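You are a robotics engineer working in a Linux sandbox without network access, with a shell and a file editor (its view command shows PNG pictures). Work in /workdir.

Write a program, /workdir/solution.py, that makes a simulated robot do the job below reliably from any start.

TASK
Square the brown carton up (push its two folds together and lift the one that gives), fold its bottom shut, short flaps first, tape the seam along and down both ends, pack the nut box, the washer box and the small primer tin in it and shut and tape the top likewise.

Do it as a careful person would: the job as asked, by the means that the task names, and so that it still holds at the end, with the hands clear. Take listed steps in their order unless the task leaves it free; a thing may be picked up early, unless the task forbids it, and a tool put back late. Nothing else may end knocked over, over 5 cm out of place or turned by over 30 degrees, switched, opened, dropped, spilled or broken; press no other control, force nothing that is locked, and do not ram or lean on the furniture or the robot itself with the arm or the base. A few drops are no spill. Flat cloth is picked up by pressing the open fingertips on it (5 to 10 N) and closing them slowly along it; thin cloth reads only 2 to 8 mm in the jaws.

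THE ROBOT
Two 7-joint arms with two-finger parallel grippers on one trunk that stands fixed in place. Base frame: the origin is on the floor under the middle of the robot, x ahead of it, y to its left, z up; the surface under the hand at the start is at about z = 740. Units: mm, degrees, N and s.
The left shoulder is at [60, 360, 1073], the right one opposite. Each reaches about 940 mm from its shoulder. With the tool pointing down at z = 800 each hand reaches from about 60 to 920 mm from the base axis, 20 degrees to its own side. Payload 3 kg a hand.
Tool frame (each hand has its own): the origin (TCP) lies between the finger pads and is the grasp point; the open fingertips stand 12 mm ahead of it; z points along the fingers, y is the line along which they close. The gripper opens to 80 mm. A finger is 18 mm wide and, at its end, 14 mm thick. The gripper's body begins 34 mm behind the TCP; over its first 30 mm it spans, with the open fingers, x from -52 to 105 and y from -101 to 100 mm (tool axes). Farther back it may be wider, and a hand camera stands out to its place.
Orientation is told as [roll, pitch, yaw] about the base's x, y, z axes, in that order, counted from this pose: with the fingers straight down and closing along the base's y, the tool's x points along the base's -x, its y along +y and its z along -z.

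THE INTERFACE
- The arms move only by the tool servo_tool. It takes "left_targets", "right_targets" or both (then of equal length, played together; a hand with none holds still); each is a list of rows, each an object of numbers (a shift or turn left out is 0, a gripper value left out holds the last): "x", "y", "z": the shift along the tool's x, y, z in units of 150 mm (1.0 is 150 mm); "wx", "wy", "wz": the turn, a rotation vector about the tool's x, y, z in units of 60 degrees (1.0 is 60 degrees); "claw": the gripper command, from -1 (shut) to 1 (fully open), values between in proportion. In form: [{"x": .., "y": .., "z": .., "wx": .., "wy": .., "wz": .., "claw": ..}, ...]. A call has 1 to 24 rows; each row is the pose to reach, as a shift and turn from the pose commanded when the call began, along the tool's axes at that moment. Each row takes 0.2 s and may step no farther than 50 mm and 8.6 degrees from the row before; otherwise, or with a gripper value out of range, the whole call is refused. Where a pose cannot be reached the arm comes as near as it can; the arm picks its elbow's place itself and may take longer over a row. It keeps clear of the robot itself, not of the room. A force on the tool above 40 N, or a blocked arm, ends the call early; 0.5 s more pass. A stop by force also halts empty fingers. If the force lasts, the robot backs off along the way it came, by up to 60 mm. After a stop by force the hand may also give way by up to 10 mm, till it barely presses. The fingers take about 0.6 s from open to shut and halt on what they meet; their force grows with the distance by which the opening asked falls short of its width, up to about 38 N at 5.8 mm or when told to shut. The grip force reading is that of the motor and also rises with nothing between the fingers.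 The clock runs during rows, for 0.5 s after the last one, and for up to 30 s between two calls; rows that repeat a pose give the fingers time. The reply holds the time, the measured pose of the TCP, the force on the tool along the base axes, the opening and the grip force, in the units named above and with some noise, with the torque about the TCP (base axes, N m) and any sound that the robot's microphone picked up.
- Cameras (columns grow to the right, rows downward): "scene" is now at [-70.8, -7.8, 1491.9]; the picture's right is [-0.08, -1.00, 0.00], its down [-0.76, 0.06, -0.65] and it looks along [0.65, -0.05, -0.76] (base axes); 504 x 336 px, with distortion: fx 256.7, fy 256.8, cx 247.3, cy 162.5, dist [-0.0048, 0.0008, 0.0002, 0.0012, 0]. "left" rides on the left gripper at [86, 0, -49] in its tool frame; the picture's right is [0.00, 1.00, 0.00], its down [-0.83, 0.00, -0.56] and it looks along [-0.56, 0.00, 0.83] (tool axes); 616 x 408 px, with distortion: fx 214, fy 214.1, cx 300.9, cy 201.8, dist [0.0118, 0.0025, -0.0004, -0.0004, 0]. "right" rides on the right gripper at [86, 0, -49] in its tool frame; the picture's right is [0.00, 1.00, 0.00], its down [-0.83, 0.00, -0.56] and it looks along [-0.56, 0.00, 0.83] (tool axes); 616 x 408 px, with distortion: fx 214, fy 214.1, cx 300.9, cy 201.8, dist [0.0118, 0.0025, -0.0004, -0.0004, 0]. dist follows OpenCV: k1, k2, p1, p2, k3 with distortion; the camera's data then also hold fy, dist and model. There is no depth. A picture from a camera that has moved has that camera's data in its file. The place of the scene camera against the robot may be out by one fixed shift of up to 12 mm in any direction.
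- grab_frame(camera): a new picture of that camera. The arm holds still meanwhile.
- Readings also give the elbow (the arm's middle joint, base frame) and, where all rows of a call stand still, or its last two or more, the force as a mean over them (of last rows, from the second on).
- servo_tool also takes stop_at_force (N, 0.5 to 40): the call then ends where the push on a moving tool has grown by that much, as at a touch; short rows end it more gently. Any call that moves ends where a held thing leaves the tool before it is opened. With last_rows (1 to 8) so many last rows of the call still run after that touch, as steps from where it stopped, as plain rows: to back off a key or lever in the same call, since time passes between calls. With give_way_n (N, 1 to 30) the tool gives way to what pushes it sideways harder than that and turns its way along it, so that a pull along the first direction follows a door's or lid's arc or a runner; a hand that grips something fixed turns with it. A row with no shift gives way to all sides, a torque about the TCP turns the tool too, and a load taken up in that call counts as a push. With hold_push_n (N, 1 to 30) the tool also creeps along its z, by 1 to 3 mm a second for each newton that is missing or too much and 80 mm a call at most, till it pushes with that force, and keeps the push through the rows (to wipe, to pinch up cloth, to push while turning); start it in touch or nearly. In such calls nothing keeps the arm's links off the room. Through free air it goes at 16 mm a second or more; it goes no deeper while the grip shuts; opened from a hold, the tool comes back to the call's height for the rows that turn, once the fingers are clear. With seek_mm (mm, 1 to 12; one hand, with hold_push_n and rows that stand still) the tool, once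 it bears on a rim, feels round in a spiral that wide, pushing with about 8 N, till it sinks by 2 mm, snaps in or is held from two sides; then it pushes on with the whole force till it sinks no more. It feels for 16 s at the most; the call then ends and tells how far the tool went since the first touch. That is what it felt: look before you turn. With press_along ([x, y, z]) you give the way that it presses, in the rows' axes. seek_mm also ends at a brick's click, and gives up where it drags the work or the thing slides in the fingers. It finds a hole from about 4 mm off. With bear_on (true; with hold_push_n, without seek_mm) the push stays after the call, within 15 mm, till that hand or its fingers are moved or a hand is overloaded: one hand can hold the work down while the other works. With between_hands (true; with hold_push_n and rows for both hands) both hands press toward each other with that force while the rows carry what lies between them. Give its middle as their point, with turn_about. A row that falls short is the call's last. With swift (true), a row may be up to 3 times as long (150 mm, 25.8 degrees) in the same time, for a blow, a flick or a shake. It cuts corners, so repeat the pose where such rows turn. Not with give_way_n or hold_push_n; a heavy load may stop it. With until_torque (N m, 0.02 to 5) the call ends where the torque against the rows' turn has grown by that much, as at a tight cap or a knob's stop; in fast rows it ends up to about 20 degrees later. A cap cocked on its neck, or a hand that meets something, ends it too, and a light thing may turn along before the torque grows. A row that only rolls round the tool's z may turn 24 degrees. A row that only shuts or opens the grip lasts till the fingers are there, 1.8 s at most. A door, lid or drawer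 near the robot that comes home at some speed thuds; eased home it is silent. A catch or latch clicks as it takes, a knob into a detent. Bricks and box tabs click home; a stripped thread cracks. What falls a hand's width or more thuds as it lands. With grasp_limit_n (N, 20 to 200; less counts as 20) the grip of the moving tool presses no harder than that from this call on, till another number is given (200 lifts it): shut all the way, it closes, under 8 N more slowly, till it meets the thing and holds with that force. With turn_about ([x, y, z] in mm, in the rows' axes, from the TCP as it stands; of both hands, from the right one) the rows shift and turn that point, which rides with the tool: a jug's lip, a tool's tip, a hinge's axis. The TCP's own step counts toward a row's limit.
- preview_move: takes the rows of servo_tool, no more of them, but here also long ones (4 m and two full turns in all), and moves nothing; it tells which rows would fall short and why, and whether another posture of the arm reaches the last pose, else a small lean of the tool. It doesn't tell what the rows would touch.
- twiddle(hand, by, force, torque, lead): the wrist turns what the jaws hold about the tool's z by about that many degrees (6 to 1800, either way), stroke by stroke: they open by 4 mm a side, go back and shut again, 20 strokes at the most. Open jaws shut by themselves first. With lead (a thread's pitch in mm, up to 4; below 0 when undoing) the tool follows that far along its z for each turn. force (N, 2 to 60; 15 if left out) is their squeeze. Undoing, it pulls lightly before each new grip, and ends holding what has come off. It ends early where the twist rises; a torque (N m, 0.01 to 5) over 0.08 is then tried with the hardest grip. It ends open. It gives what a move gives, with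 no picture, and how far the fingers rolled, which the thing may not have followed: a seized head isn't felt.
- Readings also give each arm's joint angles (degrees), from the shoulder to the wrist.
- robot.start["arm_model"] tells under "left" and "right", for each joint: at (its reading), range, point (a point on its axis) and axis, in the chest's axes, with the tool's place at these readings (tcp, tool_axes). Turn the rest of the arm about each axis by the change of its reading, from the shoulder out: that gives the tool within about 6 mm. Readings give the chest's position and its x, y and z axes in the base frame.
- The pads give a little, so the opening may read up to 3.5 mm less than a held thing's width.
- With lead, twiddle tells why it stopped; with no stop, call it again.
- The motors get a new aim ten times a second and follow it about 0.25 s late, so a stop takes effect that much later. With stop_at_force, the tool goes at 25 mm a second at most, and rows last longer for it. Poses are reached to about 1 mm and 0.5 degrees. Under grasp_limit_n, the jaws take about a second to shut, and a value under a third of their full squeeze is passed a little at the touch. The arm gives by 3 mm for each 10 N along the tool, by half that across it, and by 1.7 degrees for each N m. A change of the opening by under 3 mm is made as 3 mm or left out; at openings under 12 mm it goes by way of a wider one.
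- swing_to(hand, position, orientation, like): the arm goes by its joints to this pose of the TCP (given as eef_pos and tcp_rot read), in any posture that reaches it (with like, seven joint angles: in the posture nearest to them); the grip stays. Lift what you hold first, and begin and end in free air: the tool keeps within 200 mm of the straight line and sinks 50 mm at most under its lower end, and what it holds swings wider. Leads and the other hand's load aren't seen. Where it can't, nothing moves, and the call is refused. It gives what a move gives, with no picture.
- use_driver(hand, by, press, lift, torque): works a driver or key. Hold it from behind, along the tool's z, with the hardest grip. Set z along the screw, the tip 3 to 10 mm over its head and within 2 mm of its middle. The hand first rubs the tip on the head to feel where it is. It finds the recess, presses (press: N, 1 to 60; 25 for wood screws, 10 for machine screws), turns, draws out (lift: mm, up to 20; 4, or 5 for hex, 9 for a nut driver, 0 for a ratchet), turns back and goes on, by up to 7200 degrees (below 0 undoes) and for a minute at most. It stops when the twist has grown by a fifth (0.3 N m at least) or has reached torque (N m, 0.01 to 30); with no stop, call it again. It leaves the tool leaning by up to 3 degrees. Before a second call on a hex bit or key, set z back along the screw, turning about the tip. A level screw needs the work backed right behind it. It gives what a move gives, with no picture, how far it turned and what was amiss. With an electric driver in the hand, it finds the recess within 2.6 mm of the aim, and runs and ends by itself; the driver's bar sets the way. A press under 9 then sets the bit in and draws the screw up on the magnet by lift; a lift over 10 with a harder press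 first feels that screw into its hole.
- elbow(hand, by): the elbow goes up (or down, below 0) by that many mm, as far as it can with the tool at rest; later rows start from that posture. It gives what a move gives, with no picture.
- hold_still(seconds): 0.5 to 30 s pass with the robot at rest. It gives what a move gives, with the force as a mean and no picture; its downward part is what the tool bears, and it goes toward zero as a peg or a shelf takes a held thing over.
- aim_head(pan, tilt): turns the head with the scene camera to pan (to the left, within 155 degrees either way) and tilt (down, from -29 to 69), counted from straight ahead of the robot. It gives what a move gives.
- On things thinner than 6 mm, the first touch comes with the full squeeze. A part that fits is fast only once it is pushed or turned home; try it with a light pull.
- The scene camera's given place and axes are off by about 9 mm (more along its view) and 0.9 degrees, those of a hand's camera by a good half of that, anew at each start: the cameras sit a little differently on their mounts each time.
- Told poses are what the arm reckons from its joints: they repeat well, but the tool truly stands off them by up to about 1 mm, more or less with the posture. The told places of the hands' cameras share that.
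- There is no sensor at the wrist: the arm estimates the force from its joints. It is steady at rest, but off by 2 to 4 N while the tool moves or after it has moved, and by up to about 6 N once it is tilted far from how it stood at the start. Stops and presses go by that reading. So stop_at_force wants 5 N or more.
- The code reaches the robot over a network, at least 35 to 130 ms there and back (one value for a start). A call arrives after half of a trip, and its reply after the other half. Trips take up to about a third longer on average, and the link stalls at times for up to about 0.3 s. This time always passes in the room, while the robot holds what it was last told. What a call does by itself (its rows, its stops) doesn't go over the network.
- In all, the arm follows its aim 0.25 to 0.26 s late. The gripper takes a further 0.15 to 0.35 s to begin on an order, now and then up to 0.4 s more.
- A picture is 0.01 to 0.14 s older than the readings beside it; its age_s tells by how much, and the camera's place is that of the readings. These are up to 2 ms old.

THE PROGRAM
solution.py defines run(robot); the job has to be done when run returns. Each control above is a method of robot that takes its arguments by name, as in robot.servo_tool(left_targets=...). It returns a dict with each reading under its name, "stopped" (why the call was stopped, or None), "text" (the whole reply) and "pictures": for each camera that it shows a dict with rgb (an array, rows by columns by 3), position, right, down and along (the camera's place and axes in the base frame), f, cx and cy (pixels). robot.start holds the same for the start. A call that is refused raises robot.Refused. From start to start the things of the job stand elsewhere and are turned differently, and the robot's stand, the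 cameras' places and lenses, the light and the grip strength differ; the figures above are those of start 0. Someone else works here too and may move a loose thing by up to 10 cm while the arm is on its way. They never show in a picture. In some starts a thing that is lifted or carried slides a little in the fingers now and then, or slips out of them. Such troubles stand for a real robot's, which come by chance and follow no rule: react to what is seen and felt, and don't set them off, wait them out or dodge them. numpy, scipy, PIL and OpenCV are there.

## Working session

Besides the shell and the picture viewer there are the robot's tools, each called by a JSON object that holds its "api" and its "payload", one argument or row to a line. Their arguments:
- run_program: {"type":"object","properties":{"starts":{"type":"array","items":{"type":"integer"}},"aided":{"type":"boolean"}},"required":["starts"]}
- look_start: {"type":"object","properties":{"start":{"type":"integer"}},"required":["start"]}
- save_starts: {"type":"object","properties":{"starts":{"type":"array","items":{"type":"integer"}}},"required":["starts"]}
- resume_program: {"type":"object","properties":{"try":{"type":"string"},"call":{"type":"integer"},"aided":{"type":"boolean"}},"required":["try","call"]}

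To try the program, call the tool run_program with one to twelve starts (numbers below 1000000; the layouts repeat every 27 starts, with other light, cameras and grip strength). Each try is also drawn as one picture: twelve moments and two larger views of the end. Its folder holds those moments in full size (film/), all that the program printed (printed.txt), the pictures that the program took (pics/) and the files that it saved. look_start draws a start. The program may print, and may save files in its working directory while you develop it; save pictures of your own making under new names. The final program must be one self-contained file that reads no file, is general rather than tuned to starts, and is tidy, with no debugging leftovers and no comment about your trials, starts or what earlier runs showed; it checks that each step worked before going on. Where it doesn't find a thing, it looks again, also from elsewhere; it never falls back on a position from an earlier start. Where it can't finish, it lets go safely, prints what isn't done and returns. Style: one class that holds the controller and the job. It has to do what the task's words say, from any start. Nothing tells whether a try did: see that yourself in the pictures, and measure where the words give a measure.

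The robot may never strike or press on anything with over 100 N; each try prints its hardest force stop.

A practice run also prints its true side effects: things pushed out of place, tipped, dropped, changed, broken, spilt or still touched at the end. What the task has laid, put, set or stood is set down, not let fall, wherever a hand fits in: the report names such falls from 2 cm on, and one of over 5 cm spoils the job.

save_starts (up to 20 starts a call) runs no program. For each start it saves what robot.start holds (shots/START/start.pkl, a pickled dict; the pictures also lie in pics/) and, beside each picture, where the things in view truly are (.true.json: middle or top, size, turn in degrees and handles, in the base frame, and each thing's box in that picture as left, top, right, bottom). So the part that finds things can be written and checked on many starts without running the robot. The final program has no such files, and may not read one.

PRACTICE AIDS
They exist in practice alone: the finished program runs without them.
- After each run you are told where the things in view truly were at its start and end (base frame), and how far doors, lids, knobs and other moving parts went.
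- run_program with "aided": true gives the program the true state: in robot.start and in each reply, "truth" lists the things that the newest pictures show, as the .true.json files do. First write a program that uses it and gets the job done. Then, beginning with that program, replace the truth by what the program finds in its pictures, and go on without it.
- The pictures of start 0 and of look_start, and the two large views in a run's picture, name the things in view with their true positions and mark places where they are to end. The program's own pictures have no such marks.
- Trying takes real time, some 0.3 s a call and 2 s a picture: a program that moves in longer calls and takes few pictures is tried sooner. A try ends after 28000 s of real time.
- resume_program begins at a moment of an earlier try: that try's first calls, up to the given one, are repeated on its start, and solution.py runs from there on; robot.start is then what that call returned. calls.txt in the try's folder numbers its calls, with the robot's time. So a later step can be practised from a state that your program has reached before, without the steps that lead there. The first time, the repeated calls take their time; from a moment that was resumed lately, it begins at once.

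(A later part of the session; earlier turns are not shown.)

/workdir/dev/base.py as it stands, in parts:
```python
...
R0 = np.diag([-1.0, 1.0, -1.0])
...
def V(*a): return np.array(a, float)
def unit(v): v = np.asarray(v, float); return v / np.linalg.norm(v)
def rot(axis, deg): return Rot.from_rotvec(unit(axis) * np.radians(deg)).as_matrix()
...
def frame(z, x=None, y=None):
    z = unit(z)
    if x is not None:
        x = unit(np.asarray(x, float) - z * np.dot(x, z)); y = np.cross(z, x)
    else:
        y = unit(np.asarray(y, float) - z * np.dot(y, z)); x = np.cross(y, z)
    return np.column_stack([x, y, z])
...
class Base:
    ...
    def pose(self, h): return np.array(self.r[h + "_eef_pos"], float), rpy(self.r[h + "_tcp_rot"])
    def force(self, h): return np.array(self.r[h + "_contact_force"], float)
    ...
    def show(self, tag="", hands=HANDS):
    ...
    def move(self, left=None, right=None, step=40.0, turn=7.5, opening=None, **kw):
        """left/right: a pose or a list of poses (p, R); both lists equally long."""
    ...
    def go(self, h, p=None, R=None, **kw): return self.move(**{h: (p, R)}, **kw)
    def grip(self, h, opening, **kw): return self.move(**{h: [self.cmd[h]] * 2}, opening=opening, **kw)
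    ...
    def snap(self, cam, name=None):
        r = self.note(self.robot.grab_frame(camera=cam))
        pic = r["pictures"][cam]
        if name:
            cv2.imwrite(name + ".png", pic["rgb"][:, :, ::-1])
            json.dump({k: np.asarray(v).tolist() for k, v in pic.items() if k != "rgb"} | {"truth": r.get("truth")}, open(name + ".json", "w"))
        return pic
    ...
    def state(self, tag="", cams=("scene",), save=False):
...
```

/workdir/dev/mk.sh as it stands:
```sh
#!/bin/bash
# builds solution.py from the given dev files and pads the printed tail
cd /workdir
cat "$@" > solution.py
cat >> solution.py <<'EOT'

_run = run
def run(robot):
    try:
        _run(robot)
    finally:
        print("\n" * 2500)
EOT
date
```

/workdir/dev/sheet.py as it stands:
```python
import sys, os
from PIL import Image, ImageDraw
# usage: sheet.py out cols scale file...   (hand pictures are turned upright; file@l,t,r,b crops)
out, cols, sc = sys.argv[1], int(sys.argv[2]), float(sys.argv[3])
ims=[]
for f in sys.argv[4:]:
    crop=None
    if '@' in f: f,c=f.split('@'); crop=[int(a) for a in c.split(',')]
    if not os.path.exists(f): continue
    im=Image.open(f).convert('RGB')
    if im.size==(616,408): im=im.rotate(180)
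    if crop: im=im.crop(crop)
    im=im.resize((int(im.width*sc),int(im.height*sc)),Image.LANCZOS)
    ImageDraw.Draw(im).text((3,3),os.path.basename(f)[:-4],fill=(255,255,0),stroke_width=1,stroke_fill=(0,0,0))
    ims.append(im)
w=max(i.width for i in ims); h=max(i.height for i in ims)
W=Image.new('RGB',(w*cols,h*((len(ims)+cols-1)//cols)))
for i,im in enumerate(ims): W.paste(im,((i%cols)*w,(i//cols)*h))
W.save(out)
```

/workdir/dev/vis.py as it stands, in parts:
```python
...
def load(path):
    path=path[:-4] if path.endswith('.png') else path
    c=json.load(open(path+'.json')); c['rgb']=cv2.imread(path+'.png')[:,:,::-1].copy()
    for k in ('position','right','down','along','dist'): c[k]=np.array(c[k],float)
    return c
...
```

```bash
cd /workdir; R=$(ls -d runs/* | tail -1); grep . $R/printed.txt | cut -c1-130 | sed 's/ T\[.*//'
```

```text
[4.8] down
    l p[561.4 -65.  755.7] e[-0.4 -0.4  0.2] r[  0.2 -20.1 -75. ] F[0.8 0.9 0.2]
    r p[ 679.1 -500.7  754.3] e[ 0.6 -0.4  0.3] r[ -0.1   0.2 105.1] F[-0.3  1.2  0.1]
[7.7] touch
    l p[561.7 -61.6 755.7] e[-0.1  3.   0.2] r[  0.1 -20.1 -75. ] F[0.7 2.2 2.5]
    r p[ 671.6 -477.2  754.3] e[0. 0. 0.] r[ -0.2   0.4 105. ] F[ 0.2  0.4 -0.1]
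    STOPPED stopped in row 11 (right hand): the force on the tool changed by as much as was asked; the commanded pose now 
   TRUE touch: BB=0 FB=0 LB=0 RB=-0 BT=0 FT=0 LT=0 RT=-0 BW=178 LW=2 RW=2 | carton:[594, -189, 742] y-75.0 t0 inside:[551, -200, 8
[8.6] pre
    l p[561.4 -61.1 755.8] e[-0.4  3.5  0.3] r[  0.1 -20.1 -75. ] F[0.  3.7 2.7]
    r p[ 672.1 -476.1  753.9] e[ 1.  -0.8 -0.4] r[  0.    0.1 105. ] F[ 0.5 -1.7  0.2]
[9.4] pre
    l p[561.5 -60.9 756. ] e[-0.3  3.7  0.5] r[  0.1 -20.1 -75. ] F[-0.5  4.8  3.9]
    r p[ 671.7 -475.5  753.9] e[ 1.1 -2.2 -0.4] r[  0.    0.1 104.9] F[ 1.9 -4.4  0.2]
[10.1] pre
    l p[561.5 -60.1 756.2] e[-0.3  4.5  0.7] r[  0.  -20.  -75.1] F[-1.5  6.7  4.4]
    r p[ 670.9 -474.2  754.1] e[ 0.9 -2.8 -0.2] r[  0.    0.2 104.9] F[ 2.8 -6.5  0.4]
[10.9] pre
    l p[561.5 -59.7 756.2] e[-0.3  4.9  0.7] r[  0.1 -20.  -75.1] F[-2.5  7.9  5.3]
    r p[ 670.8 -473.8  754.2] e[ 1.3 -4.3 -0.1] r[  0.    0.2 104.9] F[ 4.  -8.4  0.2]
[11.7] pre
    l p[561.3 -58.7 756.1] e[-0.5  5.9  0.6] r[  0. -20. -75.] F[-2.8 10.   5. ]
    r p[ 670.6 -473.1  754.4] e[ 1.6 -5.6  0.1] r[  0.    0.3 104.9] F[  4.1 -10.4   0.3]
[13.0] arc 5
    l p[561.5 -58.8 756.6] e[-0.3  5.8  1.1] r[  0.1 -20.  -75.1] F[-1.2 10.2  5.2]
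    r p[ 670.9 -472.6  762.8] e[ 2.  -5.3  0.3] r[  0.1  -4.9 104.8] F[ 3.4 -9.6 -1.4]
   TRUE a5: BB=0 FB=0 LB=0 RB=-0 BT=0 FT=0 LT=0 RT=-0 BW=178 LW=2 RW=2 | carton:[593, -184, 744] y-75.0 t1 inside:[549, -193, 831]
[14.6] arc 10
    l p[561.7 -58.5 756.8] e[-0.1  6.1  1.3] r[  0.1 -20.  -74.9] F[-2.1 10.3  6.4]
    r p[ 670.8 -471.2  776.9] e[ 2.3 -5.4  1. ] r[  0.  -12.2 104.8] F[ 3.4 -9.5 -1.5]
   TRUE a10: BB=0 FB=0 LB=0 RB=-0 BT=0 FT=0 LT=0 RT=-0 BW=178 LW=2 RW=2 | carton:[593, -183, 749] y-75.0 t3 inside:[549, -189, 836
[16.1] arc 20
    l p[561.8 -57.8 757.2] e[-0.   6.8  1.7] r[  0.1 -19.9 -75. ] F[-3.1 13.1  7.9]
    r p[ 669.5 -467.1  805.8] e[ 2.9 -8.6  2.6] r[  0.  -19.7 104.9] F[  4.8 -13.4  -0.8]
   TRUE a20: BB=0 FB=0 LB=0 RB=-0 BT=0 FT=0 LT=0 RT=-0 BW=178 LW=2 RW=2 | carton:[592, -180, 758] y-75.0 t8 inside:[546, -180, 844
[17.6] arc 35
    l p[562.  -55.6 758.9] e[0.2 9.  3.4] r[  0.  -19.7 -75. ] F[-4.1 19.9 10.7]
    r p[ 665.3 -453.2  847.6] e[  4.  -14.5   5. ] r[ -0.2 -19.5 104.7] F[  7.5 -23.7   4.6]
   TRUE a35: BB=0 FB=0 LB=0 RB=-0 BT=0 FT=0 LT=0 RT=-0 BW=178 LW=2 RW=2 | carton:[590, -172, 770] y-75.0 t14 inside:[542, -164, 85
[19.2] arc 50
    l p[561.4 -53.3 761. ] e[-0.4 11.3  5.5] r[  0.  -19.5 -75.1] F[1.6 2.  5. ]
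    r p[ 662.1 -438.7  878.4] e[0. 0. 0.] r[ -0.5 -19.  104.7] F[ 0.1  1.1 -0.9]
    STOPPED stopped in row 4 (right hand): the force on the tool passed its limit at 42 N (the readings are from after the
    stops so far: 1, the hardest at 42 N
   TRUE a50: BB=0 FB=0 LB=-0 RB=-0 BT=0 FT=0 LT=-0 RT=-0 BW=178 LW=2 RW=2 | carton:[589, -167, 742] y-75.0 t0 inside:[546, -178, 8
[20.7] arc 65
    l p[561.5 -53.4 760.9] e[-0.3 11.2  5.4] r[  0.  -19.5 -75.1] F[1.8 0.  5.2]
    r p[ 643.9 -374.5  898.2] e[ 0.1 -0.9 -0.9] r[  0.1 -20.  104.9] F[ 0.2  1.1 -0.5]
    stops so far: 1, the hardest at 42 N
   TRUE a65: BB=0 FB=0 LB=-0 RB=-0 BT=0 FT=0 LT=-0 RT=-0 BW=178 LW=2 RW=2 | carton:[589, -167, 742] y-75.0 t0 inside:[546, -178, 8
[22.3] arc 75
    l p[561.6 -53.4 760.9] e[-0.2 11.2  5.4] r[  0.  -19.5 -75.1] F[1.9 0.3 4.5]
    r p[ 636.9 -347.7  908.7] e[ 0.3 -1.  -0.6] r[  0.1 -20.  104.9] F[ 0.6  0.8 -0.3]
    stops so far: 1, the hardest at 42 N
   TRUE a75: BB=0 FB=0 LB=-0 RB=-0 BT=0 FT=0 LT=-0 RT=-0 BW=178 LW=2 | carton:[589, -167, 742] y-75.0 t0 inside:[546, -178, 828] y
[24.0] arc 65
    l p[561.6 -53.4 760.9] e[-0.2 11.2  5.4] r[  0.  -19.5 -75.1] F[2.  0.1 4.7]
    r p[ 643.3 -374.7  897.9] e[-0.5 -1.1 -1.2] r[  0.2 -20.  104.9] F[0.4 2.4 0.1]
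    stops so far: 1, the hardest at 42 N
   TRUE b65: BB=0 FB=0 LB=-0 RB=-0 BT=0 FT=0 LT=-0 RT=-0 BW=178 LW=2 | carton:[589, -167, 742] y-75.0 t0 inside:[546, -178, 828] y
[25.6] arc 50
    l p[561.7 -53.4 760.9] e[-0.1 11.2  5.4] r[  0.  -19.5 -75.1] F[0.7 1.9 6.7]
    r p[ 653.2 -410.9  875. ] e[-0.3 -1.1 -0.3] r[  0.1 -20.1 104.9] F[0.  3.5 0.4]
    stops so far: 1, the hardest at 42 N
   TRUE b50: BB=0 FB=0 LB=-0 RB=-0 BT=0 FT=0 LT=-0 RT=-0 BW=178 LW=2 RW=2 | carton:[589, -167, 742] y-75.0 t0 inside:[546, -178, 8
[27.1] arc 35
    l p[561.7 -53.4 760.9] e[-0.1 11.2  5.4] r[  0.  -19.5 -75.1] F[1.3 0.9 5.5]
    r p[ 661.4 -439.7  841.6] e[ 0.1 -1.  -1. ] r[  0.1 -20.1 104.9] F[0.  2.5 0.4]
    stops so far: 1, the hardest at 42 N
   TRUE b35: BB=0 FB=0 LB=-0 RB=-0 BT=0 FT=0 LT=-0 RT=-0 BW=178 LW=2 RW=2 | carton:[589, -167, 742] y-75.0 t0 inside:[546, -178, 8
[28.6] arc 20
    l p[561.7 -53.4 760.9] e[-0.1 11.2  5.4] r[  0.  -19.6 -75.1] F[1.  0.8 5.7]
    r p[ 666.  -460.   802.8] e[-0.6 -1.5 -0.4] r[  0.1 -20.  104.9] F[-0.1  1.6  0.5]
    stops so far: 1, the hardest at 42 N
   TRUE b20: BB=0 FB=0 LB=-0 RB=-0 BT=0 FT=0 LT=-0 RT=-0 BW=178 LW=2 RW=2 | carton:[589, -167, 742] y-75.0 t0 inside:[546, -178, 8
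```

```bash
cd /workdir; cat > dev/e6.py <<'EOF'
def run(robot):
    b = Base(robot)
    C = b.truth["brown carton"]; c = V(*C["centre"]); c[2] = 740
    u = rot(Z, C["yaw"]) @ X; n = rot(Z, C["yaw"]) @ Y
    A = c - 120 * u; H = c + 120 * u
    RL = frame(-Z, x=-u); RR = frame(-Z, x=u)
    pl = A - 14 * u + 13 * Z
    b.move(left=(pl + 100 * Z, RL), right=(H + 195 * u + 100 * Z, RR), opening=50)
    b.move(left=(pl, RL), right=(H + 195 * u + 13 * Z, RR)); b.show("down")
    b.go("right", H + 160 * u + 13 * Z, stop_at_force=10, step=3); b.show("touch"); b.state("touch", ("left", "right"), True)
    def line(tag):
        print(tag, b.force("left"), b.force("right"), b.pose("right")[0]); b.state(tag, ("left",))
    for F in (10, 18, 26, 33):
        for i in range(8):
            b.move(right=(b.cmd["right"][0] - 1.5 * u, None), left=(b.cmd["left"][0] + 1.5 * u, None))
            if b.force("right") @ u > F: break
        line(f"F{F}")
        for i in range(3):
            b.go("right", b.cmd["right"][0] + 4 * Z); line(f" up{i}")
        b.go("right", b.cmd["right"][0] - 12 * Z)
    b.state("end", ("left", "right"), True)
EOF
dev/mk.sh dev/base.py dev/e6.py
```

```text
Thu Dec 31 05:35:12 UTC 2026
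```

{"api": "run_program", "payload": {
  "starts": [6],
  "aided": true
}}

```text
start 6: the program ran to its end; ended at 35 s after 56 calls; force stops 1, the hardest at 40 N; side effects: parcel is still touched; parcel right is still touched; parcel back is still touched; parcel left is still touched; picture: runs/009_start6/film.png
truly, at the start (base frame, mm): brown carton middle [597.0, -196.0, 742.0], turned -75.0 degrees; nut box middle [475.0, 95.0, 759.0], turned -86.0 degrees; brown carton inside top [554.0, -207.0, 828.0], turned -75.0 degrees; washer box middle [745.0, 122.0, 756.0], turned 1.0 degrees; small primer tin middle [546.0, 265.0, 760.0], turned 28.0 degrees; brown carton back bottom flap middle [550.0, -384.0, 752.0], turned to 0.0 degrees (shut 90.0, open 0.0); brown carton back wall middle [641.0, -360.0, 752.0], turned to 178.0 degrees (shut 90.0, open 0.0); brown carton front bottom flap middle [507.0, -220.0, 742.0], turned to 0.0 degrees (shut 90.0, open 0.0); brown carton back top flap middle [732.0, -336.0, 752.0], turned to 0.0 degrees (shut 90.0, open 0.0); brown carton left bottom flap middle [501.0, -185.0, 749.0], turned to 0.0 degrees (shut 90.0, open 0.0); brown carton left wall middle [588.0, -162.0, 749.0], turned to 2.0 degrees (shut 90.0, open 0.0); red tape gun middle [599.0, -646.0, 769.0], turned 1.0 degrees; brown carton front top flap middle [688.0, -171.0, 742.0], turned to 0.0 degrees (shut 90.0, open 0.0); brown carton left top flap middle [675.0, -139.0, 749.0], turned to 0.0 degrees (shut 90.0, open 0.0)
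truly, at the end (base frame, mm): brown carton middle [594.0, -192.0, 742.0], turned -76.0 degrees; nut box middle [475.0, 95.0, 759.0], turned -86.0 degrees; brown carton inside top [550.0, -204.0, 828.0], turned -76.0 degrees; washer box middle [745.0, 122.0, 756.0], turned 1.0 degrees; small primer tin middle [546.0, 265.0, 760.0], turned 28.0 degrees; brown carton left wall middle [585.0, -158.0, 750.0], turned to 2.8 degrees (shut 90.0, open 0.0); brown carton right wall middle [645.0, -391.0, 746.0], turned to 2.8 degrees (shut 90.0, open 0.0); brown carton left top flap middle [672.0, -136.0, 750.0], turned to 0.0 degrees (shut 90.0, open 0.0); brown carton back wall middle [636.0, -357.0, 754.0], turned to 177.2 degrees (shut 90.0, open 0.0); brown carton right top flap middle [732.0, -369.0, 746.0], turned to -0.0 degrees (shut 90.0, open 0.0); brown carton right bottom flap middle [557.0, -413.0, 746.0], turned to -0.0 degrees (shut 90.0, open 0.0); brown carton left bottom flap middle [498.0, -181.0, 750.0], turned to 0.0 degrees (shut 90.0, open 0.0); brown carton front top flap middle [685.0, -169.0, 742.0], turned to 0.0 degrees (shut 90.0, open 0.0); brown carton back top flap middle [727.0, -334.0, 754.0], turned to 0.0 degrees (shut 90.0, open 0.0); brown carton back bottom flap middle [545.0, -380.0, 754.0], turned to 0.0 degrees (shut 90.0, open 0.0); brown carton front bottom flap middle [503.0, -216.0, 742.0], turned to 0.0 degrees (shut 90.0, open 0.0)
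truly, parts that move: brown carton back bottom flap turns from 90 (shut) to 0 (open) degrees: 0 at the start, 0 to 0 on the way, 0 at the end; brown carton back wall turns from 90 (shut) to 0 (open) degrees: 178 at the start, 172.9 to 178 on the way, 177.2 at the end; brown carton front bottom flap turns from 90 (shut) to 0 (open) degrees: 0 at the start, 0 to 0 on the way, 0 at the end; brown carton back top flap turns from 90 (shut) to 0 (open) degrees: 0 at the start, 0 to 0 on the way, 0 at the end; brown carton left bottom flap turns from 90 (shut) to 0 (open) degrees: 0 at the start, 0 to 0 on the way, 0 at the end; brown carton left wall turns from 90 (shut) to 0 (open) degrees: 2 at the start, 2 to 7.1 on the way, 2.8 at the end; brown carton front top flap turns from 90 (shut) to 0 (open) degrees: 0 at the start, 0 to 0.1 on the way, 0 at the end; brown carton left top flap turns from 90 (shut) to 0 (open) degrees: 0 at the start, 0 to 0 on the way, 0 at the end
```

```bash
cd /workdir; R=$(ls -d runs/* | tail -1); grep . $R/printed.txt | cut -c1-130 | sed 's/ T\[.*//; s/[A-Z][BT]=-\?0 //g; s/inside.*//'
```

```text
[5.7] down
    l p[562.7 -66.5 752.8] e[ 0.4  0.1 -0.2] r[  0.1   0.  -74.9] F[0.  1.8 0.3]
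    r p[ 679.5 -500.3  753.9] e[ 1.  -0.   0.9] r[ -0.1   0.  105.1] F[-0.5  0.9 -0.4]
[8.6] touch
    l p[562.4 -63.3 752.3] e[ 0.1  3.3 -0.7] r[  0.    0.3 -75. ] F[-2.3  0.6  0.5]
    r p[ 672.8 -476.   754.4] e[0. 0. 0.] r[ -0.1   0.3 104.9] F[0.6 0.2 0.1]
    STOPPED stopped in row 12 (right hand): the force on the tool changed by as much as was asked; the commanded pose now 
   TRUE touch: BW=178 LW=2 RW=2 | carton:[594, -188, 742] y-75.0 t0 
F10 [-5.6 12.4  4.7] [  4.3 -11.8   1. ] [ 671.8 -476.9  754.3]
   TRUE F10: BW=178 LW=2 RW=2 | carton:[594, -189, 742] y-75.0 t0 
 up0 [-5.8 12.5  4.6] [  3.8 -11.7  -1.2] [ 672.2 -477.   758.2]
   TRUE  up0: BW=178 LW=2 RW=2 | carton:[594, -189, 743] y-75.0 t1 
 up1 [-6.  12.3  4.2] [  4.3 -11.9  -1.3] [ 671.9 -476.9  762.1]
   TRUE  up1: BW=178 LW=2 RW=2 | carton:[594, -189, 744] y-75.0 t1 
 up2 [-6.  12.7  4.9] [  4.7 -12.2  -1.1] [ 671.7 -476.7  766. ]
   TRUE  up2: BW=178 LW=2 RW=2 | carton:[594, -189, 745] y-75.0 t2 
F18 [-6.9 18.8  6.6] [  5.5 -18.1   0.6] [ 671.3 -478.1  754.9]
   TRUE F18: BW=178 LW=2 RW=2 | carton:[593, -190, 742] y-75.0 t0 
 up0 [-7.  18.9  6.3] [  6.3 -19.4  -0.5] [ 671.2 -477.7  759.2]
   TRUE  up0: BW=176 LW=4 RW=4 | carton:[593, -190, 742] y-75.0 t0 
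 up1 [-7. 18.  6.] [  5.5 -17.9  -0.7] [ 671.1 -477.6  762.9]
   TRUE  up1: BW=175 LW=5 RW=5 | carton:[593, -190, 742] y-75.0 t0 
 up2 [-6.4 17.9  5.6] [  5.4 -17.8  -0.4] [ 671.3 -477.4  767.4]
   TRUE  up2: BW=173 LW=7 RW=7 | carton:[593, -190, 742] y-75.0 t0 
F26 [-9.3 27.9 10.2] [  7.2 -27.8   0.6] [ 671.3 -478.4  756.6]
   TRUE F26: BW=177 LW=3 RW=3 | carton:[593, -191, 742] y-75.0 t0 
 up0 [-9.2 27.6  9.6] [  7.  -28.1   0.1] [ 671.  -478.4  760.3]
   TRUE  up0: BW=176 LW=4 RW=4 | carton:[593, -191, 742] y-75.0 t0 
 up1 [-8.8 27.   9.2] [  7.1 -27.1   0.2] [ 671.  -477.9  765. ]
   TRUE  up1: BW=174 LW=6 RW=6 | carton:[593, -191, 742] y-75.0 t0 
 up2 [-8.9 27.4  9.6] [  6.6 -27.3   0.3] [ 671.  -477.6  768.9]
   TRUE  up2: BW=173 LW=7 RW=7 | carton:[593, -191, 742] y-75.0 t0 
F33 [-7.6 22.5  8.1] [  4.3 -17.6   0. ] [ 669.7 -480.5  758. ]
   TRUE F33: BW=177 LW=3 RW=3 | carton:[594, -192, 742] y-76.0 t0 
 up0 [-7.2 21.7  7.8] [  4.2 -17.1  -0.9] [ 670.  -480.3  762.4]
   TRUE  up0: BW=176 LW=4 RW=4 | carton:[594, -192, 742] y-75.0 t0 
 up1 [-7.4 21.7  8. ] [  3.6 -17.5  -0.6] [ 669.8 -480.1  766.3]
   TRUE  up1: BW=174 LW=6 RW=6 | carton:[594, -193, 742] y-76.0 t0 
 up2 [-7.5 21.6  7.8] [  3.7 -17.2  -0.1] [ 670.1 -479.6  769.8]
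   TRUE  up2: BW=173 LW=7 RW=7 | carton:[594, -193, 742] y-75.0 t0 
   TRUE end: BW=177 LW=3 RW=3 | carton:[594, -192, 742] y-76.0 t0 
```

```bash
cd /workdir; cat > dev/e6.py <<'EOF'
def run(robot):
    b = Base(robot)
    C = b.truth["brown carton"]; c = V(*C["centre"]); c[2] = 740
    u = rot(Z, C["yaw"]) @ X; n = rot(Z, C["yaw"]) @ Y
    A = c - 120 * u; H = c + 120 * u
    RL = frame(-Z, x=-u); RR = frame(-Z, x=u)
    pl = A - 16 * u + 14 * Z
    b.move(left=(pl + 100 * Z, RL), right=(H + 186 * u + 100 * Z, RR), opening=50)
    b.move(left=(pl, RL), right=(H + 186 * u + 13 * Z, RR)); b.show("down")
    def line(tag):
        print(tag, b.force("left"), b.force("right"), b.pose("right")[0]); b.state(tag, ("left","scene"), True)
    def poses(a, back=0):
        s, c_ = np.sin(np.radians(a)), np.cos(np.radians(a))
        sq = np.interp(a, [2, 7, 15, 35], [11, 11, 5, 0])
        Rr = rot(n, np.interp(a, [7, 40, 70, 110], [0, 20, 20, 10])) @ RR
        pr = H + 170 * (c_ * u + s * Z) + 3 * Z - Rr @ V(-9, 0, 4) - sq * u + back * u
        h = np.interp(a, [40, 70, 110], [0, 40, 75])
        Rl = rot(n, -np.interp(a, [25, 40, 70, 110], [0, 10, 42, 65])) @ RL
        pl = A + h * (c_ * u + s * Z) + 4 * Z - Rl @ V(-9, 0, 10) + sq * u - back * u - np.interp(a, [40, 50], [0, 3]) * u + np.interp(a,[25,40],[0,3])*Z
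        return (pl, Rl), (pr, Rr)
    a0 = 2
    def to(a, back=0):
        nonlocal a0
        P = [poses(x, back) for x in np.linspace(a0, a, max(3, int(abs(a - a0) / 3)))]; a0 = a
        b.move(left=[p[0] for p in P], right=[p[1] for p in P], step=8); line(f"a{a}_{back}")
    for a in (2, 8, 20, 40, 60, 80, 90): to(a)
    for a in (80, 70, 60): to(a)
    for a in (100, 110, 120): to(a)
    for a in (100, 90, 80): to(a)
    to(80, 40)
    robot.hold_still(seconds=10); line("wait")
EOF
dev/mk.sh dev/base.py dev/e6.py
```

```text
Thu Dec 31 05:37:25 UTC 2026
```

{"api": "run_program", "payload": {
  "starts": [6],
  "aided": true
}}

```text
start 6: the program ran to its end; ended at 55 s after 57 calls; force stops 0; side effects: none; picture: runs/010_start6/film.png
truly, at the start (base frame, mm): brown carton middle [597.0, -196.0, 742.0], turned -75.0 degrees; nut box middle [475.0, 95.0, 759.0], turned -86.0 degrees; brown carton inside top [554.0, -207.0, 828.0], turned -75.0 degrees; washer box middle [745.0, 122.0, 756.0], turned 1.0 degrees; small primer tin middle [546.0, 265.0, 760.0], turned 28.0 degrees; brown carton back bottom flap middle [550.0, -384.0, 752.0], turned to 0.0 degrees (shut 90.0, open 0.0); brown carton back wall middle [641.0, -360.0, 752.0], turned to 178.0 degrees (shut 90.0, open 0.0); brown carton front bottom flap middle [507.0, -220.0, 742.0], turned to 0.0 degrees (shut 90.0, open 0.0); brown carton back top flap middle [732.0, -336.0, 752.0], turned to 0.0 degrees (shut 90.0, open 0.0); brown carton left bottom flap middle [501.0, -185.0, 749.0], turned to 0.0 degrees (shut 90.0, open 0.0); brown carton left wall middle [588.0, -162.0, 749.0], turned to 2.0 degrees (shut 90.0, open 0.0); red tape gun middle [599.0,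 -646.0, 769.0], turned 1.0 degrees; brown carton front top flap middle [688.0, -171.0, 742.0], turned to 0.0 degrees (shut 90.0, open 0.0); brown carton left top flap middle [675.0, -139.0, 749.0], turned to 0.0 degrees (shut 90.0, open 0.0)
truly, at the end (base frame, mm): brown carton middle [595.0, -188.0, 742.0], turned -75.0 degrees; nut box middle [475.0, 95.0, 759.0], turned -86.0 degrees; washer box middle [745.0, 122.0, 756.0], turned 1.0 degrees; small primer tin middle [546.0, 265.0, 760.0], turned 28.0 degrees; brown carton left wall middle [575.0, -110.0, 819.0], turned to 60.5 degrees (shut 90.0, open 0.0); brown carton right wall middle [638.0, -345.0, 817.0], turned to 60.5 degrees (shut 90.0, open 0.0); brown carton left bottom flap middle [488.0, -134.0, 819.0], turned to 0.0 degrees (shut 90.0, open 0.0); brown carton left top flap middle [661.0, -87.0, 819.0], turned to 0.0 degrees (shut 90.0, open 0.0); brown carton back wall middle [617.0, -268.0, 894.0], turned to 119.5 degrees (shut 90.0, open 0.0); brown carton right bottom flap middle [551.0, -369.0, 817.0], turned to 0.0 degrees (shut 90.0, open 0.0); brown carton right top flap middle [725.0, -322.0, 817.0], turned to 0.0 degrees (shut 90.0, open 0.0); brown carton back bottom flap middle [527.0, -293.0, 893.0], turned to 0.1 degrees (shut 90.0, open 0.0); brown carton back top flap middle [708.0, -244.0, 893.0], turned to 0.1 degrees (shut 90.0, open 0.0); brown carton front bottom flap middle [505.0, -212.0, 742.0], turned to 0.0 degrees (shut 90.0, open 0.0); brown carton front top flap middle [686.0, -163.0, 742.0], turned to 0.4 degrees (shut 90.0, open 0.0); red tape gun middle [599.0, -646.0, 769.0], turned 1.0 degrees
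truly, parts that move: brown carton back bottom flap turns from 90 (shut) to 0 (open) degrees: 0 at the start, 0 to 0.1 on the way, 0.1 at the end; brown carton back wall turns from 90 (shut) to 0 (open) degrees: 178 at the start, 56.4 to 178 on the way, 119.5 at the end; brown carton front bottom flap turns from 90 (shut) to 0 (open) degrees: 0 at the start, 0 to 0.2 on the way, 0 at the end; brown carton back top flap turns from 90 (shut) to 0 (open) degrees: 0 at the start, 0 to 0.1 on the way, 0.1 at the end; brown carton left bottom flap turns from 90 (shut) to 0 (open) degrees: 0 at the start, 0 to 0 on the way, 0 at the end; brown carton left wall turns from 90 (shut) to 0 (open) degrees: 2 at the start, 2 to 123.6 on the way, 60.5 at the end; brown carton front top flap turns from 90 (shut) to 0 (open) degrees: 0 at the start, 0 to 0.4 on the way, 0.4 at the end; brown carton left top flap turns from 90 (shut) to 0 (open) degrees: 0 at the start, 0 to 0 on the way, 0 at the end
```

```bash
cd /workdir; R=$(ls -d runs/* | tail -1); grep . $R/printed.txt | cut -c1-130 | sed 's/ T\[.*//; s/[A-Z][BT]=-\?0 //g; s/inside.*//'; tail -3 $R/calls.txt; python3 dev/sheet.py pics/a.png 3 1.2 $R/a{20,40,90,120}_0_s.png $R/wait_*.png
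```

```text
[4.8] down
    l p[562.2 -65.  754.4] e[ 0.4 -0.4  0.4] r[  0.2   0.  -75. ] F[0.3 1.2 0.8]
    r p[ 677.1 -491.6  753.6] e[ 0.9 -0.   0.6] r[ -0.1   0.  104.9] F[-0.5  1.2  0.4]
a2_0 [-8.6 23.5  8.8] [  7.4 -22.   -0.4] [ 673.1 -486.2  755.6]
   TRUE a2_0: BW=177 LW=3 | carton:[599, -197, 742] y-76.0 t0 
a8_0 [-6.6 20.4  6.8] [  6.3 -20.3   0. ] [ 672.5 -484.4  773.1]
   TRUE a8_0: BW=171 LW=9 | carton:[599, -197, 742] y-75.0 t0 
a20_0 [-0.4  9.   3.7] [ 2.6 -6.9  1.4] [ 671.6 -476.   805.3]
   TRUE a20_0: BW=159 LW=21 | carton:[598, -196, 742] y-75.0 t0 
a40_0 [0.3 3.3 0.3] [ 1.6 -2.5 -0.4] [ 664.2 -449.   853. ]
   TRUE a40_0: BW=139 LW=41 | carton:[598, -195, 743] y-75.0 t0 
a60_0 [ 0.8  2.5 -1.7] [ 1.1 -0.7 -1.1] [ 652.6 -403.9  890.1]
   TRUE a60_0: BW=110 LW=70 RW=70 | carton:[600, -205, 755] y-75.0 t6 
a80_0 [ 1.3  2.7 -1.7] [ 0.9 -1.3 -0.9] [ 638.4 -350.2  911.9]
   TRUE a80_0: BW=96 LW=84 RW=84 | carton:[600, -202, 787] y-75.0 t3 
a90_0 [ 1.6  2.4 -1.5] [ 0.6 -1.   0.1] [ 630.3 -321.5  914.2]
   TRUE a90_0: BW=85 LW=95 RW=95 | carton:[597, -194, 797] y-75.0 t3 
a80_0 [ 1.1  2.5 -1.6] [0.3 1.8 0.4] [ 638.2 -349.7  911. ]
   TRUE a80_0: BW=88 LW=92 RW=92 | carton:[599, -201, 773] y-75.0 t9 
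a70_0 [ 1.   1.7 -1.5] [ 0.9  1.8 -0.8] [ 645.3 -377.8  903.3]
   TRUE a70_0: BW=96 LW=84 RW=84 | carton:[601, -206, 762] y-75.0 t9 
a60_0 [ 0.8  1.4 -1.3] [1.2 2.4 0.7] [ 652.6 -404.1  890.5]
   TRUE a60_0: BW=110 LW=70 RW=70 | carton:[601, -207, 754] y-75.0 t6 
a100_0 [ 0.3  3.8 -3.6] [-0.1 -0.3  0.3] [ 623.2 -293.3  912.2]
   TRUE a100_0: BW=69 LW=111 RW=111 | carton:[594, -179, 776] y-75.0 t17 
a110_0 [ 0.  -0.1 -2.5] [-0.4 -0.4 -0.6] [ 615.7 -265.3  905.4]
   TRUE a110_0: BW=63 LW=117 RW=117 | carton:[589, -164, 779] y-75.0 t18 
a120_0 [1.5 1.2 2.3] [ 0.4 -0.6  0.7] [ 608.5 -239.2  892.6]
   TRUE a120_0: BW=56 LW=124 RW=124 | carton:[586, -155, 777] y-75.0 t17 
a100_0 [0.4 2.6 0.8] [-0.1  2.   0.4] [ 623.4 -292.8  912.2]
   TRUE a100_0: BW=69 LW=111 RW=111 | carton:[593, -178, 776] y-75.0 t17 
a90_0 [ 2.1  4.2 -1. ] [-0.6  1.7 -0.2] [ 630.4 -320.9  914.2]
   TRUE a90_0: BW=76 LW=104 RW=104 | carton:[596, -190, 772] y-75.0 t15 
a80_0 [ 1.2  3.  -3.4] [0.3 2.8 0.2] [ 638.2 -350.2  910.9]
   TRUE a80_0: BW=86 LW=94 RW=94 | carton:[599, -200, 767] y-75.0 t12 
a80_40 [ 0.7 -0.2  0. ] [-0.1  1.5 -0.3] [ 648.4 -388.2  911.2]
   TRUE a80_40: BW=119 LW=61 RW=61 | carton:[595, -188, 742] y-75.0 t0 
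wait [ 0.7 -0.2  0. ] [-0.1  1.5 -0.3] [ 648.4 -388.2  911.2]
   TRUE wait: BW=120 LW=60 | carton:[595, -188, 742] y-75.0 t0 
55 55.0 s hold_still
56 55.1 s grab_frame
57 55.2 s grab_frame
```

View /workdir/pics/a.png

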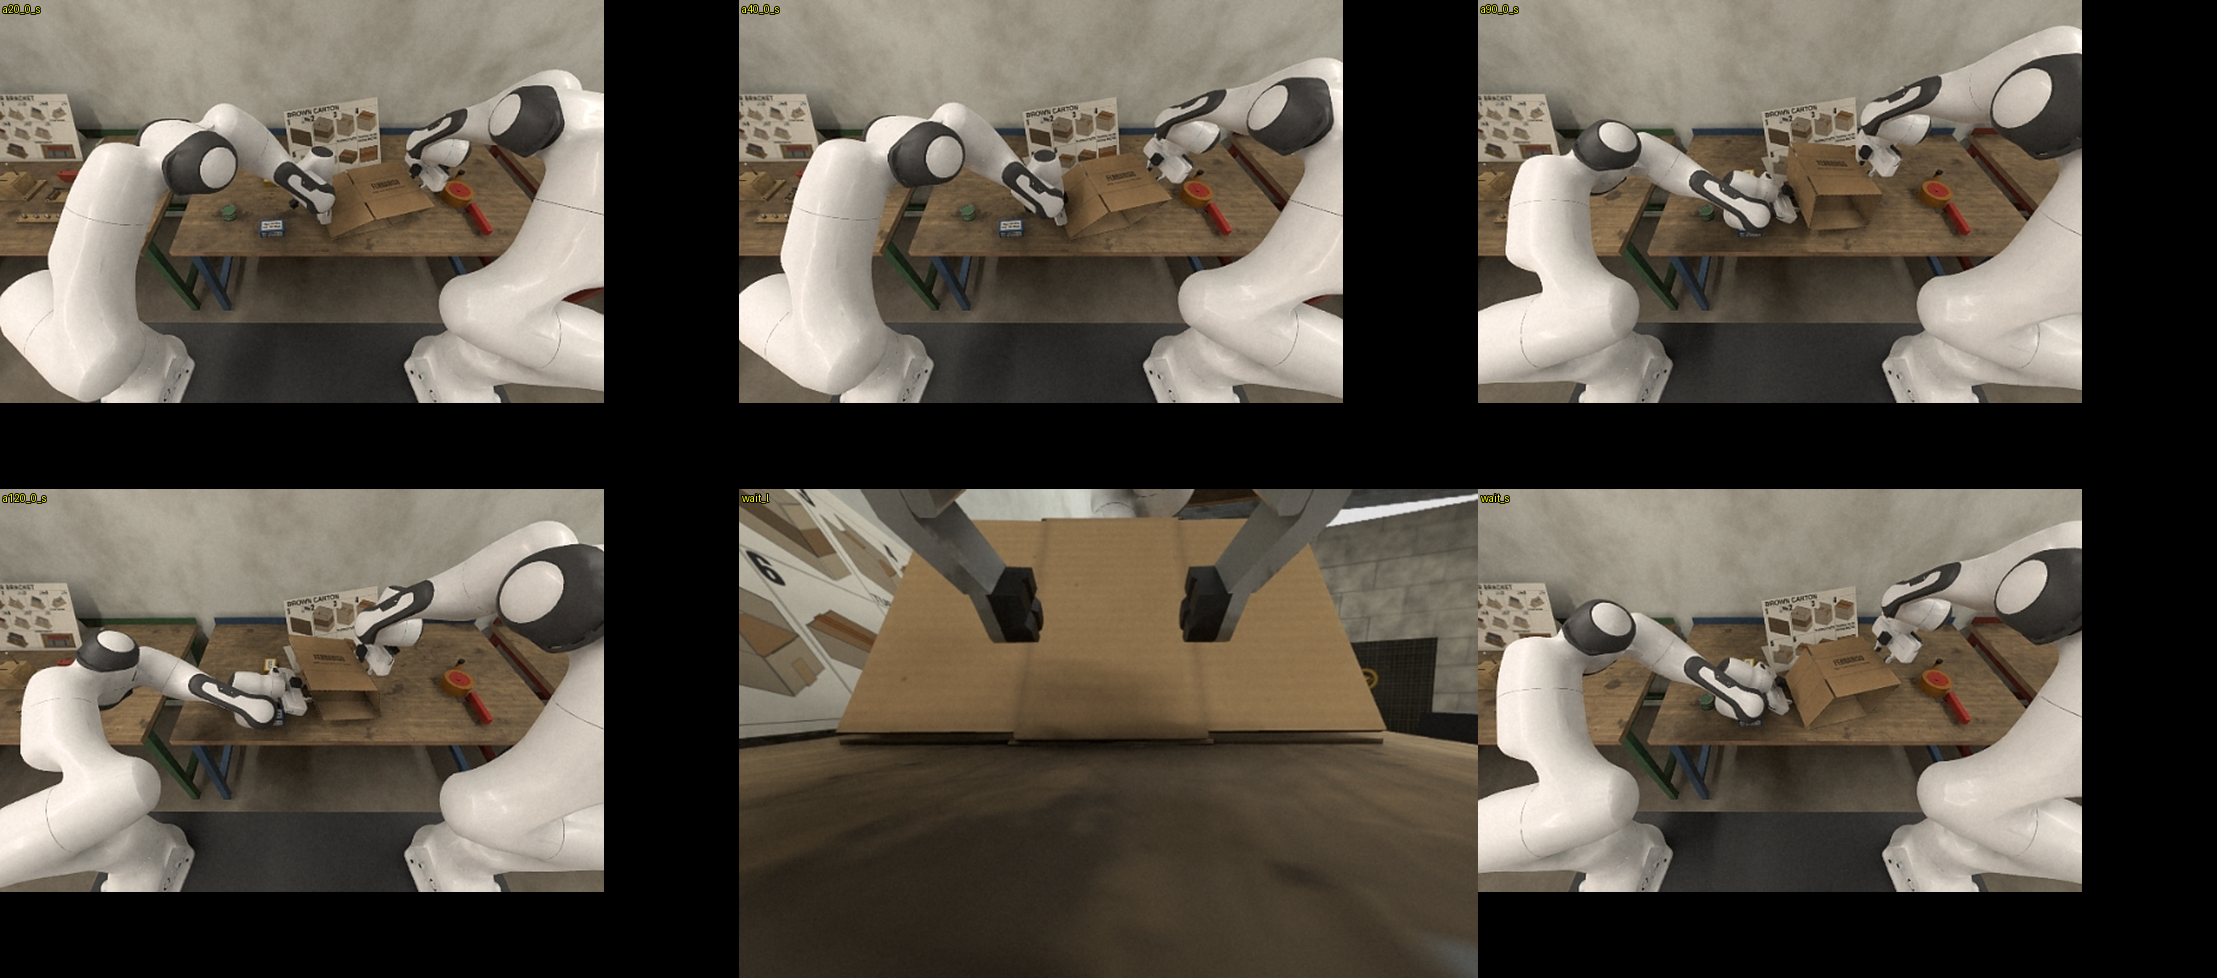

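```bash
cd /workdir; cat > dev/ik.py <<'EOF'
import pickle, sys, numpy as np
sys.path.insert(0,'/workdir/dev')
from base import *
M=pickle.load(open('/workdir/shots/0/start.pkl','rb'))['arm_model']
CH=V(0,0,1073)
def fk(h,q,full=False):
    m=M[h]; R=np.eye(3); t=np.zeros(3); pts=[]; ax=[]
    for i in range(7):
        a=unit(m['axis'][i]); p=V(*m['point'][i])
        pts.append(R@p+t+CH); ax.append(R@a)
        th=np.radians(q[i]-m['at'][i]); K=np.array([[0,-a[2],a[1]],[a[2],0,-a[0]],[-a[1],a[0],0]])
        Ri=np.eye(3)+np.sin(th)*K+(1-np.cos(th))*K@K
        t=R@(p-Ri@p)+t; R=R@Ri
    P=R@V(*m['tcp'])+t+CH; T=R@np.array(m['tool_axes']).T
    return (P,T,np.array(pts),np.array(ax)) if full else (P,T)
def ik(h,p,R,q=None,it=60,null=0.05):
    m=M[h]; q=np.array(m['at'] if q is None else q,float); lo,hi=np.array(m['range']).T
    mid=(lo+hi)/2; half=(hi-lo)/2
    for k in range(it):
        P,T,pts,ax=fk(h,q,True)
        e=np.r_[(p-P)/300,Rot.from_matrix(R@T.T).as_rotvec()]
        J=np.vstack([np.cross(ax,P-pts).T/300,ax.T])
        Ji=J.T@np.linalg.inv(J@J.T+1e-3*np.eye(6))
        g=-null*((q-mid)/half)**3 if k<it-8 else np.zeros(7)
        d=Ji@e+(np.eye(7)-Ji@J)@g
        d*=min(1,0.25/max(np.abs(d).max(),1e-9))
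        q=np.clip(q+np.degrees(d),lo,hi)
    P,T=fk(h,q)
    return q,np.linalg.norm(p-P),np.degrees(np.linalg.norm(Rot.from_matrix(R@T.T).as_rotvec()))
def follow(h,poses,q=None):
    q=np.array(M[h]['at'] if q is None else q,float); out=[]
    for p,R in poses:
        p0,Ra=fk(h,q); rv=Rot.from_matrix(Ra.T@R).as_rotvec()
        n=int(max(np.linalg.norm(p-p0)/60,np.degrees(np.linalg.norm(rv))/12))+1
        for j in range(1,n+1):
            q,e,a=ik(h,p0+(p-p0)*j/n,Ra@Rot.from_rotvec(rv*j/n).as_matrix(),q,it=14)
        out.append((q,e,a))
    return out
def margin(h,q):
    lo,hi=np.array(M[h]['range']).T; return np.minimum(q-lo,hi-q).min()
if __name__=='__main__':
    for s in (0,1,6): print([np.sign(np.round(a,1)).tolist() for a in pickle.load(open(f'/workdir/shots/{s}/start.pkl','rb'))['arm_model']['left']['axis']][::2])
    print(fk('right',[24,23,-28,112,-33,46,112])[0], fk('left',[20,46,19,111,-1,10,-42])[0])
    for c in (V(580,-150,845),V(520,-280,845),V(660,-60,845)):
      for yaw in (180,150,120,90):
        T=rot(Z,yaw)@X; z=np.cross(T,Z); P=[]
        for s,dz,phi in ((-132,-50,110),(-132,12,100),(0,12,80),(132,12,40),(132,-50,10),(132,-50,60)):
            hd=np.cos(np.radians(phi))*T+np.sin(np.radians(phi))*Z; R=frame(z,x=hd)
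            P.append((c+s*T+dz*Z+R@V(178,32,0),R))
        print(c,yaw,' '.join(f'{margin("right",q):.0f}/{q[6]:.0f}/{q[3]:.0f}{"!" if e+a>1 else ""}' for q,e,a in follow('right',P)))
EOF
python3 dev/ik.py
```

```text
[[0.0, 0.0, -1.0], [-1.0, 0.0, -1.0], [-1.0, 1.0, 1.0], [0.0, 0.0, 1.0]]
[[0.0, 0.0, -1.0], [-1.0, 0.0, -1.0], [-1.0, 1.0, 1.0], [0.0, 0.0, 1.0]]
[[0.0, 0.0, -1.0], [0.0, 0.0, -1.0], [-1.0, 1.0, 1.0], [0.0, 0.0, 1.0]]
[ 686.6 -452.9  957.7] [561.9 -63.8 757.5]
[ 580. -150.  845.] 180 39/74/67 53/64/80 48/28/126 4/-27/170 9/-87/165 15/-11/159
[ 580. -150.  845.] 150 57/56/102 57/49/110 32/18/142 3/-36/168 6/-95/163 11/-20/163
[ 580. -150.  845.] 120 25/38/131 24/32/135 0/-2/148! 0/-63/151! 0/-144/137! 0/-109/147!
[ 580. -150.  845.] 90 0/20/157! 0/10/156! 19/-28/147 34/-89/117 33/-113/100 34/-59/124
[ 520. -280.  845.] 180 49/67/83 60/59/93 40/25/134 2/-30/172 7/-89/167 11/-14/163
[ 520. -280.  845.] 150 63/56/110 56/50/118 21/21/153 0/6/174! 4/-141/170 5/-70/169
[ 520. -280.  845.] 120 38/43/136 32/38/142 10/8/164 0/-58/173! 0/-97/166! 0/-77/169!
[ 520. -280.  845.] 90 0/25/170! 0/37/169! 4/14/162 37/-48/137 29/-78/124 31/-20/143
[660. -60. 845.] 180 17/90/33! 25/83/37 64/35/108 21/-26/153 23/-82/151 32/-9/142
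[660. -60. 845.] 150 47/61/80 57/53/89 38/16/122 4/-45/146 5/-95/142 15/-31/141
[660. -60. 845.] 120 17/35/114 16/27/117 0/-11/127! 0/-89/126! 0/-149/112! 0/-116/124!
[660. -60. 845.] 90 0/13/140! 0/-0/139 24/-38/125 40/-96/87 30/-124/62 42/-65/96
```

```bash
cd /workdir; cat > dev/e7.py <<'EOF'
ROLLER = V(-179.5, -32.5, 0)
def gun_pose(c, T, phi):
    hd = np.cos(np.radians(phi)) * T + np.sin(np.radians(phi)) * Z
    R = frame(np.cross(T, Z), x=hd)
    return c - R @ ROLLER, R
def run(robot):
    b = Base(robot)
    g = b.truth["red tape gun"]; h = V(*g["handles"][0]); G = rot(Z, g["yaw"]); h = h + G @ V(55, 0, 0)
    b.go("right", h + 100 * Z, G @ R0, opening=45)
    b.go("right", h, G @ R0); b.grip("right", 0); b.show("grip", ["right"]); b.state("grip", ["right"], True)
    b.go("right", h + 200 * Z, step=20); b.show("lift", ["right"]); b.state("lift", ["right", "scene"], True)
    T = -X; S = V(700, -240, 753.5 + 12)
    b.move(right=gun_pose(S + 40 * Z, T, 80), left=(V(630, -150, 820), rot(X, 20) @ frame(-Z, x=Y)), turn=5); b.show("up"); b.state("up", ["right", "scene"], True)
    b.move(left=(V(630, -150, 765), frame(-Z, x=Y)))
    b.move(left=(V(630, -150, 756), frame(-Z, x=Y)), step=3); b.show("hold")
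    def line(tag):
        print(tag, "F", b.force("right"), "T", b.r["right_ft_torque"], "o", b.r["right_opening"], "roller", b.pose("right")[0] + b.pose("right")[1] @ ROLLER, b.r["stopped"], [l for l in b.r["text"].split("\n") if "sound" in l or "heard" in l]); b.snap("left", tag)
    b.move(right=gun_pose(S + 8 * Z, T, 80)); line("t0")
    F0 = b.force("right")
    for d in range(4, -14, -2):
        b.move(right=gun_pose(S + d * Z, T, 80)); print(d, b.force("right") - F0)
        if (b.force("right") - F0)[2] > 5: break
    S = S + d * Z
    line("t1")
    for i, s in enumerate((15, 40, 80, 120)):
        b.move(right=gun_pose(S + s * T, T, 80), step=6); line(f"t{i+2}")
    b.state("drag", ["right"], True)
    for phi in (110, 125):
        b.move(right=[gun_pose(S + s * T, T, a) for a in np.linspace(phi - 30 if phi == 110 else 110, phi, 6)], step=10); line(f"u{phi}")
    b.move(right=gun_pose(S + (s + 10) * T + 30 * Z, T, 125), step=6); line("v1")
    b.state("end", ["right", "scene"], True)
EOF
dev/mk.sh dev/base.py dev/e7.py
```

```text
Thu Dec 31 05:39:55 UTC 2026
```

{"api": "run_program", "payload": {
  "starts": [6],
  "aided": true
}}

```text
start 6: the program ran to its end; ended at 34 s after 36 calls; force stops 0; side effects: parcel left is still touched; parcel left top is still touched; parcel gun is still touched; picture: runs/011_start6/film.png
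truly, at the start (base frame, mm): brown carton middle [597.0, -196.0, 742.0], turned -75.0 degrees; nut box middle [475.0, 95.0, 759.0], turned -86.0 degrees; brown carton inside top [554.0, -207.0, 828.0], turned -75.0 degrees; washer box middle [745.0, 122.0, 756.0], turned 1.0 degrees; small primer tin middle [546.0, 265.0, 760.0], turned 28.0 degrees; brown carton back bottom flap middle [550.0, -384.0, 752.0], turned to 0.0 degrees (shut 90.0, open 0.0); brown carton back wall middle [641.0, -360.0, 752.0], turned to 178.0 degrees (shut 90.0, open 0.0); brown carton front bottom flap middle [507.0, -220.0, 742.0], turned to 0.0 degrees (shut 90.0, open 0.0); brown carton back top flap middle [732.0, -336.0, 752.0], turned to 0.0 degrees (shut 90.0, open 0.0); brown carton left bottom flap middle [501.0, -185.0, 749.0], turned to 0.0 degrees (shut 90.0, open 0.0); brown carton left wall middle [588.0, -162.0, 749.0], turned to 2.0 degrees (shut 90.0, open 0.0); red tape gun middle [599.0, -646.0, 769.0], turned 1.0 degrees; brown carton front top flap middle [688.0, -171.0, 742.0], turned to 0.0 degrees (shut 90.0, open 0.0); brown carton left top flap middle [675.0, -139.0, 749.0], turned to 0.0 degrees (shut 90.0, open 0.0)
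truly, at the end (base frame, mm): brown carton middle [598.0, -196.0, 742.0], turned -75.0 degrees; nut box middle [475.0, 95.0, 759.0], turned -86.0 degrees; brown carton inside top [555.0, -207.0, 828.0], turned -75.0 degrees; washer box middle [745.0, 122.0, 756.0], turned 1.0 degrees; brown carton left wall middle [589.0, -162.0, 749.0], turned to 2.0 degrees (shut 90.0, open 0.0); brown carton left top flap middle [676.0, -139.0, 748.0], turned to 0.3 degrees (shut 90.0, open 0.0); red tape gun middle [691.0, -238.0, 881.0], turned -179.0 degrees; brown carton front top flap middle [689.0, -172.0, 742.0], turned to -0.0 degrees (shut 90.0, open 0.0); brown carton left bottom flap middle [502.0, -185.0, 749.0], turned to 0.0 degrees (shut 90.0, open 0.0); brown carton front bottom flap middle [507.0, -220.0, 742.0], turned to 0.0 degrees (shut 90.0, open 0.0); brown carton back top flap middle [732.0, -337.0, 751.0], turned to 0.4 degrees (shut 90.0, open 0.0); carton leaflet middle [875.0, -157.0, 873.0], turned -73.0 degrees; brown carton back wall middle [641.0, -360.0, 752.0], turned to 178.0 degrees (shut 90.0, open 0.0); brown carton back bottom flap middle [551.0, -384.0, 752.0], turned to 0.0 degrees (shut 90.0, open 0.0)
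truly, parts that move: brown carton back bottom flap turns from 90 (shut) to 0 (open) degrees: 0 at the start, 0 to 0 on the way, 0 at the end; brown carton back wall turns from 90 (shut) to 0 (open) degrees: 178 at the start, 178 to 178 on the way, 178 at the end; brown carton front bottom flap turns from 90 (shut) to 0 (open) degrees: 0 at the start, 0 to 0 on the way, 0 at the end; brown carton back top flap turns from 90 (shut) to 0 (open) degrees: 0 at the start, 0 to 0.5 on the way, 0.4 at the end; brown carton left bottom flap turns from 90 (shut) to 0 (open) degrees: 0 at the start, 0 to 0 on the way, 0 at the end; brown carton left wall turns from 90 (shut) to 0 (open) degrees: 2 at the start, 2 to 2 on the way, 2 at the end; brown carton front top flap turns from 90 (shut) to 0 (open) degrees: 0 at the start, 0 to 0 on the way, -0 at the end; brown carton left top flap turns from 90 (shut) to 0 (open) degrees: 0 at the start, 0 to 0.3 on the way, 0.3 at the end
```

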